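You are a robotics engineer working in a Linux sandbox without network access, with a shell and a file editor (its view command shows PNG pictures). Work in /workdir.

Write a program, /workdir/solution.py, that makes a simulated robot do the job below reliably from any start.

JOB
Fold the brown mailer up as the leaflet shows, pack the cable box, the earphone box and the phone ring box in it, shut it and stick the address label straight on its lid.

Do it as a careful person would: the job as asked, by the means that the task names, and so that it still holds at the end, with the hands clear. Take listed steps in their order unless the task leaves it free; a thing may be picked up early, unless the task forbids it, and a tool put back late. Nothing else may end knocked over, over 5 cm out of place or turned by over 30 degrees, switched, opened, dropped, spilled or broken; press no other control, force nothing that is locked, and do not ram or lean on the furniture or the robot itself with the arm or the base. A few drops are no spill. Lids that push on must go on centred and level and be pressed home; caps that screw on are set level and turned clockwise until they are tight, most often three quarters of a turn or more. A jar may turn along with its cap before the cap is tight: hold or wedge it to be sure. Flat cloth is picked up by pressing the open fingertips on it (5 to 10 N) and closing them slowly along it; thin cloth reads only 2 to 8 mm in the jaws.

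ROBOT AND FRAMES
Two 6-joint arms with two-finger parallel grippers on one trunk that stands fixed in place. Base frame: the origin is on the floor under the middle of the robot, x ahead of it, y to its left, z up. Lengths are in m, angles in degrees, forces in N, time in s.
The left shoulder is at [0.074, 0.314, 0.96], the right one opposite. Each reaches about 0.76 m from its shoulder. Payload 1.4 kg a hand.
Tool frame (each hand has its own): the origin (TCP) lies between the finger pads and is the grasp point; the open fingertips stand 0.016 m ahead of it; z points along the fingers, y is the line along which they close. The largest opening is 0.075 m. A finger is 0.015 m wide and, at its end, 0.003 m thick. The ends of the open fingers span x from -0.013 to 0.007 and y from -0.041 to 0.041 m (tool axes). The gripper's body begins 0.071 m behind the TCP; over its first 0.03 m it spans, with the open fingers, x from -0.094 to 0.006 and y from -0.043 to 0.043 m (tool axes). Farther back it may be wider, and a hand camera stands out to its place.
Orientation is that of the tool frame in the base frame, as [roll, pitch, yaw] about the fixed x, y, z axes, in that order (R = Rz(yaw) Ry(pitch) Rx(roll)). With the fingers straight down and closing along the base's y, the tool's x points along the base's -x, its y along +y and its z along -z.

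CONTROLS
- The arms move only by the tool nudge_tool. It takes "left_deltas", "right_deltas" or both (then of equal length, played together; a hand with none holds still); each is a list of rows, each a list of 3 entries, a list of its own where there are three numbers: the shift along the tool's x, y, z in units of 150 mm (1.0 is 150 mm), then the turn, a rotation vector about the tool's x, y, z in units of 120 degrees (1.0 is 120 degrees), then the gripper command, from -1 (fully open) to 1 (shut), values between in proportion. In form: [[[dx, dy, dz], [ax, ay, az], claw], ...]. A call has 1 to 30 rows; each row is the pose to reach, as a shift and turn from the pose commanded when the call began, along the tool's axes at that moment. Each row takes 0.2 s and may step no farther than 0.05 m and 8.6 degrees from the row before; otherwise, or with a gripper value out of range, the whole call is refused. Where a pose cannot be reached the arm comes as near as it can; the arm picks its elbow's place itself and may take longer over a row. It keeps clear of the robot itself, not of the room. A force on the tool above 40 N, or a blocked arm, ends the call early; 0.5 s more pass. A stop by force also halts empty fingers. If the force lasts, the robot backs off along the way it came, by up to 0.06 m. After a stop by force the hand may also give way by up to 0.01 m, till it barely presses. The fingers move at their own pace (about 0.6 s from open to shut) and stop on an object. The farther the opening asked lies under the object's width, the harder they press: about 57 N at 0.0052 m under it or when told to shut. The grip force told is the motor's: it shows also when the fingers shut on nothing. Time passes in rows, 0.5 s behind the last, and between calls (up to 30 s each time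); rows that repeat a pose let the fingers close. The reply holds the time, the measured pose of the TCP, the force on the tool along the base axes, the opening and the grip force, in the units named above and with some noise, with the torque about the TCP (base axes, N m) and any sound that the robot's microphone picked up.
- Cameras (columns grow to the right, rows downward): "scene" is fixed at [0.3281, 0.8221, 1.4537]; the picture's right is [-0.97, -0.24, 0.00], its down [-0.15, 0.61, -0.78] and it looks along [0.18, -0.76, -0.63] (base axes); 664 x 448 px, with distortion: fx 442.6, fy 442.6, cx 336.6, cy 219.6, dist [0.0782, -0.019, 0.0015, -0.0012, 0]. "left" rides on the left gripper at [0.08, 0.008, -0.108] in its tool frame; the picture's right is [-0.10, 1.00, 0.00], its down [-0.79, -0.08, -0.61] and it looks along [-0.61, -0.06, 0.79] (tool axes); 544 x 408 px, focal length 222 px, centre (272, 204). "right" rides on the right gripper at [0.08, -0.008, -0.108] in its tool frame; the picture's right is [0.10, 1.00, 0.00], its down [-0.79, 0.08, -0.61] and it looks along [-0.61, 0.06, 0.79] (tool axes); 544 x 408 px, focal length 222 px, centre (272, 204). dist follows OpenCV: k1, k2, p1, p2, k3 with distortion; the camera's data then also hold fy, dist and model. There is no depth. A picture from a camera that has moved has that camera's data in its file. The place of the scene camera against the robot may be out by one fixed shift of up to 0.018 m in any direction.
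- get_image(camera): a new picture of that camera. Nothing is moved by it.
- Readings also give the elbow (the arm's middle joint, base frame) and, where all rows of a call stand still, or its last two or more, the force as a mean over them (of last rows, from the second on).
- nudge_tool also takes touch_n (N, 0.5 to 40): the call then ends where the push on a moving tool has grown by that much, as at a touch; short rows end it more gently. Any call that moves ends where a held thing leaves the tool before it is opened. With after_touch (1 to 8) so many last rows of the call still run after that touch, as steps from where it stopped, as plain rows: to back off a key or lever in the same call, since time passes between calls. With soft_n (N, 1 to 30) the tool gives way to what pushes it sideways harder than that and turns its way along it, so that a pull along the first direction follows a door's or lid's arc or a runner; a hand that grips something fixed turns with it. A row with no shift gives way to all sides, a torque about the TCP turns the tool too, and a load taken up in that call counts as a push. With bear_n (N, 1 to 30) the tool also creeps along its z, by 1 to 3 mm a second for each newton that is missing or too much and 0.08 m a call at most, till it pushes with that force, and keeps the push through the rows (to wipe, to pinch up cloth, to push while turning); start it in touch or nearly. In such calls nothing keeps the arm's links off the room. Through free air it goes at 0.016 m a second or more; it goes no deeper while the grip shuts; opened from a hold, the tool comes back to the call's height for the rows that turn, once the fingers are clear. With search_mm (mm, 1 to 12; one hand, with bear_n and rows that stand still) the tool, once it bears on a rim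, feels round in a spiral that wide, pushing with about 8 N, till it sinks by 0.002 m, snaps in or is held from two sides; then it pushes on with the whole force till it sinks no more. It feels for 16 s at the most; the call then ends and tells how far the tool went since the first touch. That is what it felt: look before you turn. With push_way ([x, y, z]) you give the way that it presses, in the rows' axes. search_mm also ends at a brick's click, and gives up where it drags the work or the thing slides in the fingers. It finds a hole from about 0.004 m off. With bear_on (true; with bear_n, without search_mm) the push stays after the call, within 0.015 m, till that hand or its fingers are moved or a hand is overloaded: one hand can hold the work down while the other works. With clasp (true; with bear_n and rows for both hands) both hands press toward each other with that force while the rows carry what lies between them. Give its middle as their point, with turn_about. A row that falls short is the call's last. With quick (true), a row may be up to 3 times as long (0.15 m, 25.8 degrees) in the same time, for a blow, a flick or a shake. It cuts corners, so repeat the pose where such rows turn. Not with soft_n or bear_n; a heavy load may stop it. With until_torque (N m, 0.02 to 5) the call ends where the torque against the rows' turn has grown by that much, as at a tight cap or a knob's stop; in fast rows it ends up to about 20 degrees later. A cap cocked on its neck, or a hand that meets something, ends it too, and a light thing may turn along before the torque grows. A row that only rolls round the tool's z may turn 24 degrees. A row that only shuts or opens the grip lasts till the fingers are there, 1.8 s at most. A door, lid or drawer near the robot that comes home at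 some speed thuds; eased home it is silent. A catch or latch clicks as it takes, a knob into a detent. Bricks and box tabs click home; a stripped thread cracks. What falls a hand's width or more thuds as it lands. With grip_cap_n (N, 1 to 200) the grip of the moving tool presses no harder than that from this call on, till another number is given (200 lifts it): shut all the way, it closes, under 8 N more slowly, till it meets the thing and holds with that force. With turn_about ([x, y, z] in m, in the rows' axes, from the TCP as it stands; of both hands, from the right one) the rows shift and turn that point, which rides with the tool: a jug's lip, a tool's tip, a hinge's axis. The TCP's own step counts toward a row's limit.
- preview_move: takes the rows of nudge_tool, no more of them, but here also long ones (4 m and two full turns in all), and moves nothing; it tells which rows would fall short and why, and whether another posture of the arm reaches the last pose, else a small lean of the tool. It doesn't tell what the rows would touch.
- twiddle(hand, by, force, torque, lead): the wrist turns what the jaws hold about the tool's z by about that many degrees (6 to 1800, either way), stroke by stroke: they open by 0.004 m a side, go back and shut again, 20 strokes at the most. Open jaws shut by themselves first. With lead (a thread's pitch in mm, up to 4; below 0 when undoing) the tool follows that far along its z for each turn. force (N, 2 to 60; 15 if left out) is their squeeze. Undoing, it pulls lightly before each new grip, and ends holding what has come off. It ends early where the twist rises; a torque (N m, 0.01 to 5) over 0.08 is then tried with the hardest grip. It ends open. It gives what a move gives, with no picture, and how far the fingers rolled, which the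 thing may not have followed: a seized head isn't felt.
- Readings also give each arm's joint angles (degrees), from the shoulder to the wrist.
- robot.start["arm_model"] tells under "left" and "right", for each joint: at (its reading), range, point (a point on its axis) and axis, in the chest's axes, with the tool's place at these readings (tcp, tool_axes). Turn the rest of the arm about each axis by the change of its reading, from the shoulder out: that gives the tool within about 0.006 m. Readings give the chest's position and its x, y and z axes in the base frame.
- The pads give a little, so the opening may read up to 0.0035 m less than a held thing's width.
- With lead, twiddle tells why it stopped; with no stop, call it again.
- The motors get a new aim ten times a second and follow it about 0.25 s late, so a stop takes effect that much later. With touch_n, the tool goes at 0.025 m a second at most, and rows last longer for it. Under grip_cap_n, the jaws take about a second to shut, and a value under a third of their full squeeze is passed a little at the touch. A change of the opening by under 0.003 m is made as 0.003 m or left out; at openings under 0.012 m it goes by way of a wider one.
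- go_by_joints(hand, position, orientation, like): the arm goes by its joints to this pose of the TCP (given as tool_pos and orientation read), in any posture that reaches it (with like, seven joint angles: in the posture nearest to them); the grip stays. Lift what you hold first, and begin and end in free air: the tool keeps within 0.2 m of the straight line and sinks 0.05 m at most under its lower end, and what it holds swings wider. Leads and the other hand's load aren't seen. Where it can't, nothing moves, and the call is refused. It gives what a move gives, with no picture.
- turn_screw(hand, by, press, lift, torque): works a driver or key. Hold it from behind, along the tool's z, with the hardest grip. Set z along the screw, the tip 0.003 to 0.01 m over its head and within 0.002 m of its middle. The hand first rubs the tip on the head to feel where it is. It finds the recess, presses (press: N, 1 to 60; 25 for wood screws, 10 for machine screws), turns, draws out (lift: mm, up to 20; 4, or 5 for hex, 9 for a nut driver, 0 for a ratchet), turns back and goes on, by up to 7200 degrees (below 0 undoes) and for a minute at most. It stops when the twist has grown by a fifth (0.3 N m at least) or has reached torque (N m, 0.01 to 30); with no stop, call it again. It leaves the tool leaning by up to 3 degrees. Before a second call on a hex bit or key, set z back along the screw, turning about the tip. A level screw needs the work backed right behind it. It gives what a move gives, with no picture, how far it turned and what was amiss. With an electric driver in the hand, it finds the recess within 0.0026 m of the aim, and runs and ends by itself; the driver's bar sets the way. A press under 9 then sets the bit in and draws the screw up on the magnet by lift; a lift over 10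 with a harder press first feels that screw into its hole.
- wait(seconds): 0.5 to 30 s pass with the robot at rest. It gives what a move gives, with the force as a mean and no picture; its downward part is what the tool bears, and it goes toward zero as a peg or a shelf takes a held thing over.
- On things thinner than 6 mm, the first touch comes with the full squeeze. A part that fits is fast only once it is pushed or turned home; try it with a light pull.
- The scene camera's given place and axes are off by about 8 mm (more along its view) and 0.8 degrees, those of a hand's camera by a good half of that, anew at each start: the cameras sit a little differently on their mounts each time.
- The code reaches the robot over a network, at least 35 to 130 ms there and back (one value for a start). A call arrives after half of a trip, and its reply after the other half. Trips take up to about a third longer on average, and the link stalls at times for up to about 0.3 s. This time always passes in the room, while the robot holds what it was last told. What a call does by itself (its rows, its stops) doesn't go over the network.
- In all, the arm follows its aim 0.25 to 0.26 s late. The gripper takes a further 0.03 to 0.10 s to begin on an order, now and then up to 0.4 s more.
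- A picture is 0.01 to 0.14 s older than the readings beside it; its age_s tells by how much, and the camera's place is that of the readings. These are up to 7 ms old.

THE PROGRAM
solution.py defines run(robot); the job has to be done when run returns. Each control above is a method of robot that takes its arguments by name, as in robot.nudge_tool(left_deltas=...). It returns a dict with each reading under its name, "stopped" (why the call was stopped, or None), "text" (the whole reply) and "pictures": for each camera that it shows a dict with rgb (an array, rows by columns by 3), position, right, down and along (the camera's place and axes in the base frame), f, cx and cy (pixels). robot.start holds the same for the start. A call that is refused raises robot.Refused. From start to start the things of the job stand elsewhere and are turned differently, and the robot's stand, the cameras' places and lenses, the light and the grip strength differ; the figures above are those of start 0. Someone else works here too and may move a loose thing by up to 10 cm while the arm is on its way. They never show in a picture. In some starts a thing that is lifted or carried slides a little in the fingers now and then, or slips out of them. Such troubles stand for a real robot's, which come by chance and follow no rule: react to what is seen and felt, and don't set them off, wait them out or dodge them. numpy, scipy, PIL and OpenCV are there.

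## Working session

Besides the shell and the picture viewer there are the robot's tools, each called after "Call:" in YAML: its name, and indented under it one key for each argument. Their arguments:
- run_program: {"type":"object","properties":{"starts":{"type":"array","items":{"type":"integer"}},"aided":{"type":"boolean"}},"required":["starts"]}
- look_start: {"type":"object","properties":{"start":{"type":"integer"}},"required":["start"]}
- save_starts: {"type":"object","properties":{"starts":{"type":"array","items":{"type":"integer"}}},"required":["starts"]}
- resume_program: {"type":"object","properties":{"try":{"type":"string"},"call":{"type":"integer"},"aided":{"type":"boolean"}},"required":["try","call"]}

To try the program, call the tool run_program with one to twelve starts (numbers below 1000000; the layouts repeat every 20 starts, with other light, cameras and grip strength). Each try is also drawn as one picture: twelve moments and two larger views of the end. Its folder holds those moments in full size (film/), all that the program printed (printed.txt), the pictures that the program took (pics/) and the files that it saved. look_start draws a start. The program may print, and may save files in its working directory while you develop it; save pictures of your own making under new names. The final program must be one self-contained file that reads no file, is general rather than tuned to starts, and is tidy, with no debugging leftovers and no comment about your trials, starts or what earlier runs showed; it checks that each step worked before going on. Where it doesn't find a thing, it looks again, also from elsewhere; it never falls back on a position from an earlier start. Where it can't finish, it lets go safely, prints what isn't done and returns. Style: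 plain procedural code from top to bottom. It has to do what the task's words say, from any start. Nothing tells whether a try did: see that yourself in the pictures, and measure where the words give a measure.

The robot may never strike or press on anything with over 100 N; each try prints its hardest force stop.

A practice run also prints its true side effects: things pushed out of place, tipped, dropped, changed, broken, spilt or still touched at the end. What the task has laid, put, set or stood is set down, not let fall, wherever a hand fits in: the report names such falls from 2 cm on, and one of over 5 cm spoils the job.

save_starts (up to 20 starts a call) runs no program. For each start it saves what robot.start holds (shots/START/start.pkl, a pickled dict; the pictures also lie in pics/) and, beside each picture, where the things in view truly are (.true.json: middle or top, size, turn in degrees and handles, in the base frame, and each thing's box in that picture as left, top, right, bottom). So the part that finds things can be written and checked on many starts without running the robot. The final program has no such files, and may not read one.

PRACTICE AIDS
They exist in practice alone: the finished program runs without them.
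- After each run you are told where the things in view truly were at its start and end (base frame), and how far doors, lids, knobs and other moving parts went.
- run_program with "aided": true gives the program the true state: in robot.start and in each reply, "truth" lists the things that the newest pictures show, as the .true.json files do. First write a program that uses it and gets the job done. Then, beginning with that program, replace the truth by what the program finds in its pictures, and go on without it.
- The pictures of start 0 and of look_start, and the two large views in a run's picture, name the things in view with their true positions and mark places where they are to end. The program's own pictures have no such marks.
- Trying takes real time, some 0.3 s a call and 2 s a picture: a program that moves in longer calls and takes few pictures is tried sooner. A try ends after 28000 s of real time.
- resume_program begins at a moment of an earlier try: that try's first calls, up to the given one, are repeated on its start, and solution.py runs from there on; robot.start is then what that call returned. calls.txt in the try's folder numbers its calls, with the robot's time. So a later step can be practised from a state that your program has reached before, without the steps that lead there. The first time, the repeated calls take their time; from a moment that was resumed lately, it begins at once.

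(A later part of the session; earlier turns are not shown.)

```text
truly, at the end (base frame, m): brown mailer middle [0.408, 0.011, 0.751], turned -102.0 degrees; address label middle [0.41, -0.003, 0.809], turned -102.0 degrees; label feeder middle [0.405, -0.366, 0.787], turned -90.0 degrees; picking tray middle [0.397, 0.305, 0.757], turned -76.0 degrees; brown mailer left wall top middle [0.427, 0.094, 0.81], turned to 82.6 degrees (shut 90.0, open 0.0); brown mailer left outer wall middle [0.427, 0.097, 0.781], turned to 89.6 degrees (shut 90.0, open 0.0); brown mailer left inner wall middle [0.426, 0.09, 0.782], turned to 96.7 degrees (shut 90.0, open 0.0); brown mailer right wall top middle [0.39, -0.073, 0.809], turned to 91.7 degrees (shut 90.0, open 0.0); brown mailer left lid wing middle [0.425, 0.081, 0.787], turned to 103.3 degrees (shut 90.0, open 0.0); brown mailer right outer wall middle [0.389, -0.076, 0.781], turned to 89.5 degrees (shut 90.0, open 0.0); brown mailer right inner wall middle [0.391, -0.069, 0.781], turned to 87.5 degrees (shut 90.0, open 0.0); brown mailer front wall middle [0.358, 0.022, 0.78], turned to 89.3 degrees (shut 90.0, open 0.0); brown mailer lid middle [0.409, 0.011, 0.807], turned to 91.5 degrees (shut 90.0, open 0.0); brown mailer back wall middle [0.458, 0.0, 0.781], turned to 91.2 degrees (shut 90.0, open 0.0); square parcel middle [0.666, 0.305, 0.77], turned -96.0 degrees
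truly, parts that move: brown mailer left lid wing turns from 90 (shut) to 0 (open) degrees: 0 at the start, 0 to 172 on the way, 103.3 at the end; brown mailer left back ear turns from 90 (shut) to 0 (open) degrees: 0 at the start, -43.5 to 172 on the way, 89.4 at the end; brown mailer back wall turns from 90 (shut) to 0 (open) degrees: -0 at the start, -0 to 161.8 on the way, 91.2 at the end; brown mailer right outer wall turns from 90 (shut) to 0 (open) degrees: -0 at the start, -0 to 90.5 on the way, 89.5 at the end; brown mailer front wall turns from 90 (shut) to 0 (open) degrees: 0 at the start, -2 to 103.8 on the way, 89.3 at the end; brown mailer right back ear turns from 90 (shut) to 0 (open) degrees: 0 at the start, -76.2 to 172 on the way, 89.4 at the end; brown mailer left inner wall turns from 90 (shut) to 0 (open) degrees: -0 at the start, -4.7 to 108 on the way, 96.7 at the end; brown mailer right front ear turns from 90 (shut) to 0 (open) degrees: -0 at the start, -1.1 to 172 on the way, 89.5 at the end
The mailer is folded, packed, shut and labelled.

start 715: the program ran to its end; ended at 819 s after 970 calls; force stops 0; side effects: none; picture: runs/139_start715/film.png
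truly, at the start (base frame, m): brown mailer middle [0.249, -0.083, 0.751], turned -104.0 degrees; cable box middle [0.235, 0.235, 0.762], turned 80.0 degrees; brown mailer inside top [0.253, -0.084, 0.753], turned -104.0 degrees; earphone box middle [0.311, 0.217, 0.762], turned 72.0 degrees; phone ring box middle [0.386, 0.199, 0.762], turned 83.0 degrees; address label middle [0.361, -0.465, 0.825], turned -90.0 degrees; brown mailer left inner wall middle [0.291, 0.093, 0.751], turned to -0.0 degrees (shut 90.0, open 0.0); brown mailer back wall middle [0.327, -0.102, 0.751], turned to -0.0 degrees (shut 90.0, open 0.0); brown mailer left wall top middle [0.284, 0.063, 0.751], turned to -0.0 degrees (shut 90.0, open 0.0); brown mailer right back ear middle [0.3, -0.206, 0.751], turned to 0.0 degrees (shut 90.0, open 0.0); brown mailer left outer wall middle [0.276, 0.031, 0.751], turned to -0.0 degrees (shut 90.0, open 0.0); brown mailer left back ear middle [0.351, 0.003, 0.751], turned to 0.0 degrees (shut 90.0, open 0.0); brown mailer right outer wall middle [0.221, -0.197, 0.751], turned to -0.0 degrees (shut 90.0, open 0.0); brown mailer lid middle [0.404, -0.121, 0.751], turned to -0.0 degrees (shut 90.0, open 0.0); brown mailer right lid wing middle [0.381, -0.216, 0.751], turned to 0.0 degrees (shut 90.0, open 0.0); picking tray middle [0.311, 0.217, 0.757], turned 77.0 degrees
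truly, at the end (base frame, m): address label middle [0.415, 0.014, 0.809], turned -101.0 degrees; picking tray middle [0.311, 0.219, 0.757], turned 78.0 degrees; label feeder middle [0.405, -0.465, 0.787], turned -90.0 degrees; brown mailer left wall top middle [0.428, 0.113, 0.81], turned to 82.6 degrees (shut 90.0, open 0.0); brown mailer left outer wall middle [0.428, 0.116, 0.781], turned to 89.6 degrees (shut 90.0, open 0.0); brown mailer left inner wall middle [0.427, 0.109, 0.782], turned to 96.6 degrees (shut 90.0, open 0.0); brown mailer left lid wing middle [0.426, 0.099, 0.787], turned to 103.3 degrees (shut 90.0, open 0.0); brown mailer right wall top middle [0.395, -0.055, 0.809], turned to 94.0 degrees (shut 90.0, open 0.0); brown mailer right outer wall middle [0.394, -0.058, 0.781], turned to 89.5 degrees (shut 90.0, open 0.0); brown mailer front wall middle [0.36, 0.039, 0.78], turned to 89.3 degrees (shut 90.0, open 0.0); brown mailer right inner wall middle [0.395, -0.051, 0.781], turned to 85.3 degrees (shut 90.0, open 0.0); brown mailer tuck flap middle [0.363, 0.038, 0.779], turned to 88.0 degrees (shut 90.0, open 0.0); brown mailer lid middle [0.412, 0.029, 0.807], turned to 91.5 degrees (shut 90.0, open 0.0); brown mailer back wall middle [0.461, 0.019, 0.781], turned to 91.2 degrees (shut 90.0, open 0.0); small flat parcel middle [0.654, 0.401, 0.761], turned -109.0 degrees
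truly, parts that move: brown mailer left inner wall turns from 90 (shut) to 0 (open) degrees: -0 at the start, -0 to 103.9 on the way, 96.6 at the end; brown mailer back wall turns from 90 (shut) to 0 (open) degrees: -0 at the start, -0 to 162.2 on the way, 91.2 at the end; brown mailer left wall top turns from 90 (shut) to 0 (open) degrees: -0 at the start, -0.2 to 82.9 on the way, 82.6 at the end; brown mailer right back ear turns from 90 (shut) to 0 (open) degrees: 0 at the start, -77.6 to 172 on the way, 89.4 at the end; brown mailer left outer wall turns from 90 (shut) to 0 (open) degrees: -0 at the start, -0.2 to 90.6 on the way, 89.6 at the end; brown mailer left back ear turns from 90 (shut) to 0 (open) degrees: 0 at the start, -44.5 to 172 on the way, 89.5 at the end; brown mailer right outer wall turns from 90 (shut) to 0 (open) degrees: -0 at the start, -0 to 90.7 on the way, 89.5 at the end; brown mailer lid turns from 90 (shut) to 0 (open) degrees: -0 at the start, -1.9 to 91.5 on the way, 91.5 at the end
The mailer is folded, packed, shut and labelled.

start 717: the program ran to its end; ended at 853 s after 996 calls; force stops 0; side effects: none; picture: runs/139_start717/film.png
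truly, at the start (base frame, m): brown mailer middle [0.415, 0.028, 0.751], turned -111.0 degrees; cable box middle [0.388, 0.335, 0.762], turned 126.0 degrees; brown mailer inside top [0.419, 0.027, 0.753], turned -111.0 degrees; earphone box middle [0.453, 0.378, 0.762], turned 118.0 degrees; phone ring box middle [0.518, 0.421, 0.762], turned 129.0 degrees; address label middle [0.461, -0.365, 0.825], turned -90.0 degrees; label feeder middle [0.505, -0.365, 0.787], turned -90.0 degrees; brown mailer right inner wall middle [0.35, -0.141, 0.751], turned to -0.0 degrees (shut 90.0, open 0.0); brown mailer right wall top middle [0.361, -0.112, 0.751], turned to -0.0 degrees (shut 90.0, open 0.0); picking tray middle [0.453, 0.378, 0.757], turned 123.0 degrees; brown mailer right outer wall middle [0.373, -0.081, 0.751], turned to -0.0 degrees (shut 90.0, open 0.0); brown mailer right back ear middle [0.45, -0.1, 0.751], turned to 0.0 degrees (shut 90.0, open 0.0); brown mailer right front ear middle [0.303, -0.044, 0.751], turned to -0.0 degrees (shut 90.0, open 0.0); brown mailer right lid wing middle [0.529, -0.121, 0.751], turned to 0.0 degrees (shut 90.0, open 0.0)
truly, at the end (base frame, m): address label middle [0.399, 0.018, 0.809], turned -98.0 degrees; picking tray middle [0.455, 0.387, 0.757], turned 122.0 degrees; brown mailer left wall top middle [0.41, 0.117, 0.81], turned to 83.7 degrees (shut 90.0, open 0.0); label feeder middle [0.505, -0.365, 0.787], turned -90.0 degrees; brown mailer left outer wall middle [0.41, 0.121, 0.781], turned to 89.6 degrees (shut 90.0, open 0.0); brown mailer left inner wall middle [0.409, 0.114, 0.782], turned to 95.5 degrees (shut 90.0, open 0.0); brown mailer left lid wing middle [0.41, 0.104, 0.787], turned to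 103.3 degrees (shut 90.0, open 0.0); brown mailer right wall top middle [0.393, -0.052, 0.81], turned to 87.9 degrees (shut 90.0, open 0.0); brown mailer front wall middle [0.35, 0.038, 0.78], turned to 89.3 degrees (shut 90.0, open 0.0); brown mailer right outer wall middle [0.392, -0.056, 0.781], turned to 89.5 degrees (shut 90.0, open 0.0); brown mailer tuck flap middle [0.353, 0.037, 0.779], turned to 88.0 degrees (shut 90.0, open 0.0); brown mailer lid middle [0.402, 0.033, 0.807], turned to 91.5 degrees (shut 90.0, open 0.0); brown mailer right inner wall middle [0.393, -0.048, 0.782], turned to 91.4 degrees (shut 90.0, open 0.0); brown mailer right lid wing middle [0.395, -0.039, 0.787], turned to 103.2 degrees (shut 90.0, open 0.0); left drawer of the table middle [0.448, 0.26, 0.655], slid to 0.0 (shut 0.0, open 0.31); brown mailer back wall middle [0.452, 0.027, 0.781], turned to 91.2 degrees (shut 90.0, open 0.0)
truly, parts that move: brown mailer right inner wall turns from 90 (shut) to 0 (open) degrees: -0 at the start, -0 to 110.9 on the way, 91.4 at the end; brown mailer right wall top turns from 90 (shut) to 0 (open) degrees: -0 at the start, -0 to 97.8 on the way, 87.9 at the end; brown mailer right outer wall turns from 90 (shut) to 0 (open) degrees: -0 at the start, -0 to 90.6 on the way, 89.5 at the end; brown mailer right back ear turns from 90 (shut) to 0 (open) degrees: 0 at the start, -77.6 to 172 on the way, 89.7 at the end; brown mailer right front ear turns from 90 (shut) to 0 (open) degrees: -0 at the start, -1.5 to 172 on the way, 89.4 at the end; brown mailer right lid wing turns from 90 (shut) to 0 (open) degrees: 0 at the start, -6.4 to 172 on the way, 103.2 at the end; brown mailer left front ear turns from 90 (shut) to 0 (open) degrees: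 -0 at the start, -0 to 172 on the way, 89.5 at the end; brown mailer left inner wall turns from 90 (shut) to 0 (open) degrees: -0 at the start, -0 to 109.4 on the way, 95.5 at the end
The mailer is folded, packed, shut and labelled.

start 718: the program ran to its end; ended at 911 s after 1063 calls; force stops 1, the hardest at 40 N; side effects: none; picture: runs/139_start718/film.png
truly, at the start (base frame, m): brown mailer middle [0.229, -0.068, 0.751], turned -92.0 degrees; cable box middle [0.383, 0.416, 0.762], turned 9.0 degrees; brown mailer inside top [0.233, -0.068, 0.753], turned -92.0 degrees; earphone box middle [0.391, 0.338, 0.762], turned 1.0 degrees; phone ring box middle [0.399, 0.26, 0.762], turned 12.0 degrees; address label middle [0.361, -0.365, 0.825], turned -90.0 degrees; brown mailer back wall middle [0.309, -0.07, 0.751], turned to -0.0 degrees (shut 90.0, open 0.0); brown mailer right back ear middle [0.305, -0.177, 0.751], turned to 0.0 degrees (shut 90.0, open 0.0); brown mailer left back ear middle [0.31, 0.038, 0.751], turned to 0.0 degrees (shut 90.0, open 0.0); brown mailer lid middle [0.388, -0.072, 0.751], turned to -0.0 degrees (shut 90.0, open 0.0); brown mailer right outer wall middle [0.225, -0.185, 0.751], turned to -0.0 degrees (shut 90.0, open 0.0); brown mailer front wall middle [0.148, -0.065, 0.751], turned to -0.0 degrees (shut 90.0, open 0.0); brown mailer left outer wall middle [0.232, 0.05, 0.751], turned to -0.0 degrees (shut 90.0, open 0.0); brown mailer right wall top middle [0.225, -0.217, 0.751], turned to -0.0 degrees (shut 90.0, open 0.0); brown mailer right lid wing middle [0.386, -0.17, 0.751], turned to 0.0 degrees (shut 90.0, open 0.0); brown mailer left lid wing middle [0.391, 0.026, 0.751],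 turned to 0.0 degrees (shut 90.0, open 0.0)
truly, at the end (base frame, m): address label middle [0.406, 0.031, 0.809], turned -93.0 degrees; label feeder middle [0.405, -0.365, 0.787], turned -90.0 degrees; picking tray middle [0.391, 0.338, 0.757], turned 6.0 degrees; brown mailer left wall top middle [0.403, 0.133, 0.809], turned to 91.8 degrees (shut 90.0, open 0.0); brown mailer left outer wall middle [0.403, 0.136, 0.781], turned to 89.5 degrees (shut 90.0, open 0.0); brown mailer left inner wall middle [0.403, 0.129, 0.781], turned to 87.5 degrees (shut 90.0, open 0.0); brown mailer left lid wing middle [0.404, 0.12, 0.787], turned to 103.3 degrees (shut 90.0, open 0.0); brown mailer right wall top middle [0.405, -0.038, 0.81], turned to 87.2 degrees (shut 90.0, open 0.0); left drawer of the table middle [0.348, 0.26, 0.655], slid to 0.0 (shut 0.0, open 0.31); brown mailer right outer wall middle [0.405, -0.041, 0.781], turned to 89.5 degrees (shut 90.0, open 0.0); brown mailer right inner wall middle [0.405, -0.034, 0.782], turned to 92.1 degrees (shut 90.0, open 0.0); brown mailer front wall middle [0.352, 0.047, 0.78], turned to 89.3 degrees (shut 90.0, open 0.0); brown mailer lid middle [0.404, 0.047, 0.807], turned to 91.5 degrees (shut 90.0, open 0.0); brown mailer back wall middle [0.455, 0.048, 0.781], turned to 91.2 degrees (shut 90.0, open 0.0)
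truly, parts that move: brown mailer back wall turns from 90 (shut) to 0 (open) degrees: -0 at the start, -0 to 161.8 on the way, 91.2 at the end; brown mailer right back ear turns from 90 (shut) to 0 (open) degrees: 0 at the start, -76.3 to 172 on the way, 89.4 at the end; brown mailer left back ear turns from 90 (shut) to 0 (open) degrees: 0 at the start, -43.6 to 172 on the way, 89.5 at the end; brown mailer lid turns from 90 (shut) to 0 (open) degrees: -0 at the start, -1.9 to 91.5 on the way, 91.5 at the end; brown mailer right outer wall turns from 90 (shut) to 0 (open) degrees: -0 at the start, -0 to 90.8 on the way, 89.5 at the end; brown mailer front wall turns from 90 (shut) to 0 (open) degrees: -0 at the start, -0 to 97.8 on the way, 89.3 at the end; brown mailer left outer wall turns from 90 (shut) to 0 (open) degrees: -0 at the start, -1.2 to 90.4 on the way, 89.5 at the end; brown mailer right wall top turns from 90 (shut) to 0 (open) degrees: -0 at the start, -0.1 to 98.1 on the way, 87.2 at the end
push_flap, try 1: a move was stopped: stopped in row 12 (left hand): the force on the tool passed its limit at 40 N (the readings are from after the stop); the commanded pose is now the measured one.
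push_flap, try 2: a move was stopped: None.
The right hand did not get clear: a move was stopped: None.
The mailer is folded, packed, shut and labelled.
```

```bash
cd /workdir; python3 chk.py 139; ls runs/139_start701 runs/139_start701/pics | head -60; cat src/d_look.py; grep -n "leaflet" src/*.py
```

```text
runs/139_start701:
calls.txt
film
film.png
pics
printed.txt
solution.py

runs/139_start701/pics:
000_left.json
000_left.png
000_right.json
000_right.png
000_scene.json
000_scene.png
007_left.json
007_left.png
008_right.json
008_right.png
009_scene.json
009_scene.png
012_right.json
012_right.png
013_scene.json
013_scene.png
016_left.json
016_left.png
017_right.json
017_right.png
018_scene.json
018_scene.png
021_left.json
021_left.png
022_right.json
022_right.png
023_scene.json
023_scene.png
026_left.json
026_left.png
027_right.json
027_right.png
028_scene.json
028_scene.png
033_right.json
033_right.png
034_scene.json
034_scene.png
037_left.json
037_left.png
038_scene.json
038_scene.png
041_right.json
041_right.png
042_scene.json
042_scene.png
045_right.json
045_right.png
046_scene.json
046_scene.png
049_right.json
"## Looking"
MAILER=solid([panel[3] for panel in PANELS.values()],3)
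FOLDS=['rock','roll','up']+HINGES
def pictures(*cameras):
    views=[make_view(camera,call('get_image',camera=camera)['pictures'][camera],S.reading) for camera in cameras]
    dbg(keep(views))
    return views
def mailer_points(): origin,frame=work_frame(); return sheet(S.fold)@frame.T+origin
def mailer_frames(x):
    turn=rot(Z,x[2]); R,t=map(np.array,zip(*panel_frames(dict(zip(FOLDS,x[3:]))).values()))
    return turn@R,t@turn.T+[*x[:2],TABLE_TOP]
def screened(views):
    """The views, with the mailer's standing panels noted as hiding what lies behind them."""
    for view in views: view.screen=moved_planes(MAILER.planes,*mailer_frames(np.r_[S.place,[S.fold[name] for name in FOLDS]]))[1:]
    return views
def fit_mailer(views,place,fold,moved=(),shift=6,reaches=(14,8,5)):
    """Fit the mailer from a guess; the hinges that were just moved are the least sure."""
    doubt=[shift,shift,shift/2]+[9 if name in moved else 2.5 if name in HINGES else .6 for name in FOLDS]
    return fit_thing(views,card_mask,MAILER,mailer_frames,np.r_[place,[fold.get(name,0) for name in FOLDS]],doubt,reaches,True)
def search_mailer(views,fold,xs,ys,yaws):
    points=sheet(fold)
    return search(views,[(card_mask,points[::len(points)//110],1)],xs,ys,yaws)
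def look(expected={},*others,lost=False):
    """Measure the mailer's place and folds, which are expected to be as given, or else as in one of the others.

    Where that does not fit, or a step was broken off, the hinges that were worked on are tried at all angles.
    """
    views=pictures(*CAMERAS); S.stirred|=expected; S.worked|=set(S.stirred)
    folds=[S.fold,*(S.guesses or[S.fold|S.stirred])] if lost else[S.fold|expected|other for other in({},*others)]
    if not lost: S.guesses=folds
    def likeliest(guesses,*loose):
        results=[fit_mailer(views,place,fold,S.stirred if lost else expected,*loose) for place,fold in guesses]
        return max(results,key=lambda result:result.evidence+4*(result is results[0]))
    def varied(result,name,angles):
        place,fold=result.x[:3],dict(zip(FOLDS,result.x[3:]))
        return likeliest([(place,fold)]+[(place,fold|{name:angle}) for angle in angles])
    result=likeliest([(S.place,fold) for fold in folds])
    if lost or not result.good:
        x,y,yaw=S.place; guesses=[(search_mailer(views,fold,around(x,120,12),around(y,120,12),around(yaw,42,7)),fold) for fold in folds]
        result=likeliest([(S.place,folds[0])]+guesses,12,(24,14,8,5))
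        for name in FOLDS:
            if name in S.worked and(lost or not result.good): result=varied(result,name,range(-45*(name[-3:]=='ear'),121,15))
        for name in('back','lid','front'):
            if not result.good: result=varied(result,name,result.x[3+FOLDS.index(name)]+np.array([-24,-12,12,24]))
    dbg(judge(result,views))
    require(passable(result),'the mailer was not seen clearly')
    adopt(result); work_at(*result.x[:3]); S.fold=dict(zip(FOLDS,result.x[3:]))|{'roll':0,'up':0}|S.locked
    S.stirred,S.guesses={},[]
    if S.fold['rock']<8: S.fold['rock']=0
    for h in S.grips: note_grip(h,S.grips[h][0])
def locate(name,h,finder):
    """Look for a thing from one place after another."""
    for x,y,turn in((270,330,30),(300,360,-10),(330,220,-30),(350,440,30),(330,120,0)):
        go(h,in_base(h,(x,-y*SIDE[h],984),rot(Z,turn*SIDE[h])@DOWN),step=45); result=finder(pictures(h,'scene'))
        dbg(judge_thing(name,result))
        if result.good: return result
    raise Trouble('the %s was not found'%name)
def find_blank(views): return fit_mailer(views,search_mailer(views,{},range(200,520,12),range(-170,180,12),around(-90,60,6)),{},(),12,(24,14,8,5))
def find_block(views,mask_of,size,foot,xs,ys,yaws,*known):
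    """Search a part of the table for a block of one colour, and measure its x, y, yaw and height above the table."""
    length,width,height=size; top=foot+height
    guess=search(views,[(mask_of,patch(length,width,top),1),(mask_of,border(length+26,width+26,top),-.7)],xs,ys,yaws)
    guesses=[np.r_[guess+[0,0,turn],foot] for turn in(0,90) if turn==0 or np.ptp(yaws)>90]+list(known)
    return max((fit_thing(views,mask_of,block_shape(*size),standing,guess,[8,8,10,1.5],(22,14,10,6,4)) for guess in guesses),key=lambda result:result.evidence)
def find_leaning(views,mask_of,size,near,*known):
    """Measure a block that may lean, stand on edge or lie on another, from the space that its colour fills in all views."""
    corner=np.r_[near-88,TABLE_TOP]; cells=corner+4*np.mgrid[:45,:45,:28].reshape(3,-1).T; filled=np.zeros(len(cells))
    for view in views:
        pose=camera_pose(view); filled+=sample(unhidden(view,mask_of(view)),project(view.picture,pose,cells)+1)*(first_hit(pose[0],cells,view.screen)>1)
    shape=block_shape(*size); points=.9*(shape.pieces[::2,0]-size[2]/2*Z); shifts=np.array(list(itertools.product(range(-42,43,7),range(-42,43,7),(4,21,60)))); guesses=list(known)
    for tilts in[(0,0),*[(tilt,0) for tilt in(20,40,60,90)],*[(0,tilt) for tilt in(25,50,90)]]:
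        turns=np.array([tilted(size,(0,0,yaw,0,*tilts))[0][0] for yaw in range(0,360,12)]); middles=shifts+[88,88,abs(turns[0,2])@size/2]
        at=(middles[:,None,None]+points@turns.transpose(0,2,1))/4; scores=map_coordinates(filled.reshape(45,45,28),np.moveaxis(at,-1,0),order=1).sum(2)
        i,k=np.unravel_index(scores.argmax(),scores.shape); guesses.append(np.r_[middles[i,:2]+corner[:2],12*k,middles[i,2]-size[2]/2,tilts])
    return max((fit_thing(views,mask_of,shape,lambda x:tilted(size,x),guess,[6,6,8,4,8,8],(18,12,7,4)) for guess in guesses),key=lambda result:result.evidence)
def held_block(h,views,mask_of,size,middle,axes):
    """Measure how a block sits in a hand now, from its middle and its axes in the tool frame as it was taken."""
    p,R=true_pose(h); poses=[camera_pose(view) for view in views]
    def moved(x): return middle+[x[0],0,x[1]],rot(Y,x[2])@axes
    def place(x):
        centre,turn=moved(x); turn=R@turn
        return turn[None],(p+R@centre-turn[:,2]*size[2]/2)[None],poses
    result=fit(views,[mask_of(view) for view in views],block_shape(*size),place,np.zeros(3),np.diag([4.,3,5])**2,(24,14,8) if views[0].camera==h else(8,5,4))
    dbg(judge_held('',result))
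    return moved(result.x*(result.found>=6))
def find_label(views): return find_block(views,label_mask,LABEL,74,range(280,620,9),range(-560,-180,9),around(-90,30,15))
def find_tray(views):
    guess=search(views,[(slate_mask,border(230,130,8),1),(slate_mask,border(285,185,8),-1)],range(220,660,14),range(130,560,14),range(0,180,10))
    return fit_thing(views,slate_mask,block_shape(250,150,14),standing,np.r_[guess,0],[12,12,8,.5],(18,10,6))
def leaning(x):
    """The frame of the leaflet at x, y and yaw."""
    return (rot(Z,x[2])@rot(X,60))[None],np.array([[x[0],x[1],TABLE_TOP]])
def find_leaflet(views):
    inside,beyond=[(border(420+grow,297+grow,0,8)+148*Y)@rot(X,60).T for grow in(-30,40)]
    guess=search(views,[(paper_mask,inside,1),(paper_mask,beyond,-1)],range(480,820,14),range(-260,260,14),around(-90,18,6))
    result=fit_thing(views,paper_mask,solid([[(-210,0),(210,0),(210,297),(-210,297)]],2,20),leaning,guess,[15,15,5],(18,10,6))
    result.good=result.found>max(25,1.5*result.missed)
    return result
src/b_see.py:168:        pose=camera_pose(view); shown=first_hit(pose[0],places,block_planes(S.obstacles.get('leaflet',TRUNK),0))>1
src/d_look.py:91:    """The frame of the leaflet at x, y and yaw."""
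src/d_look.py:93:def find_leaflet(views):
src/f_walls.py:21:    note_obstacle('leaflet',leaning(locate('leaflet','right',find_leaflet).x),-212,212,-5,300,-30,3)
```

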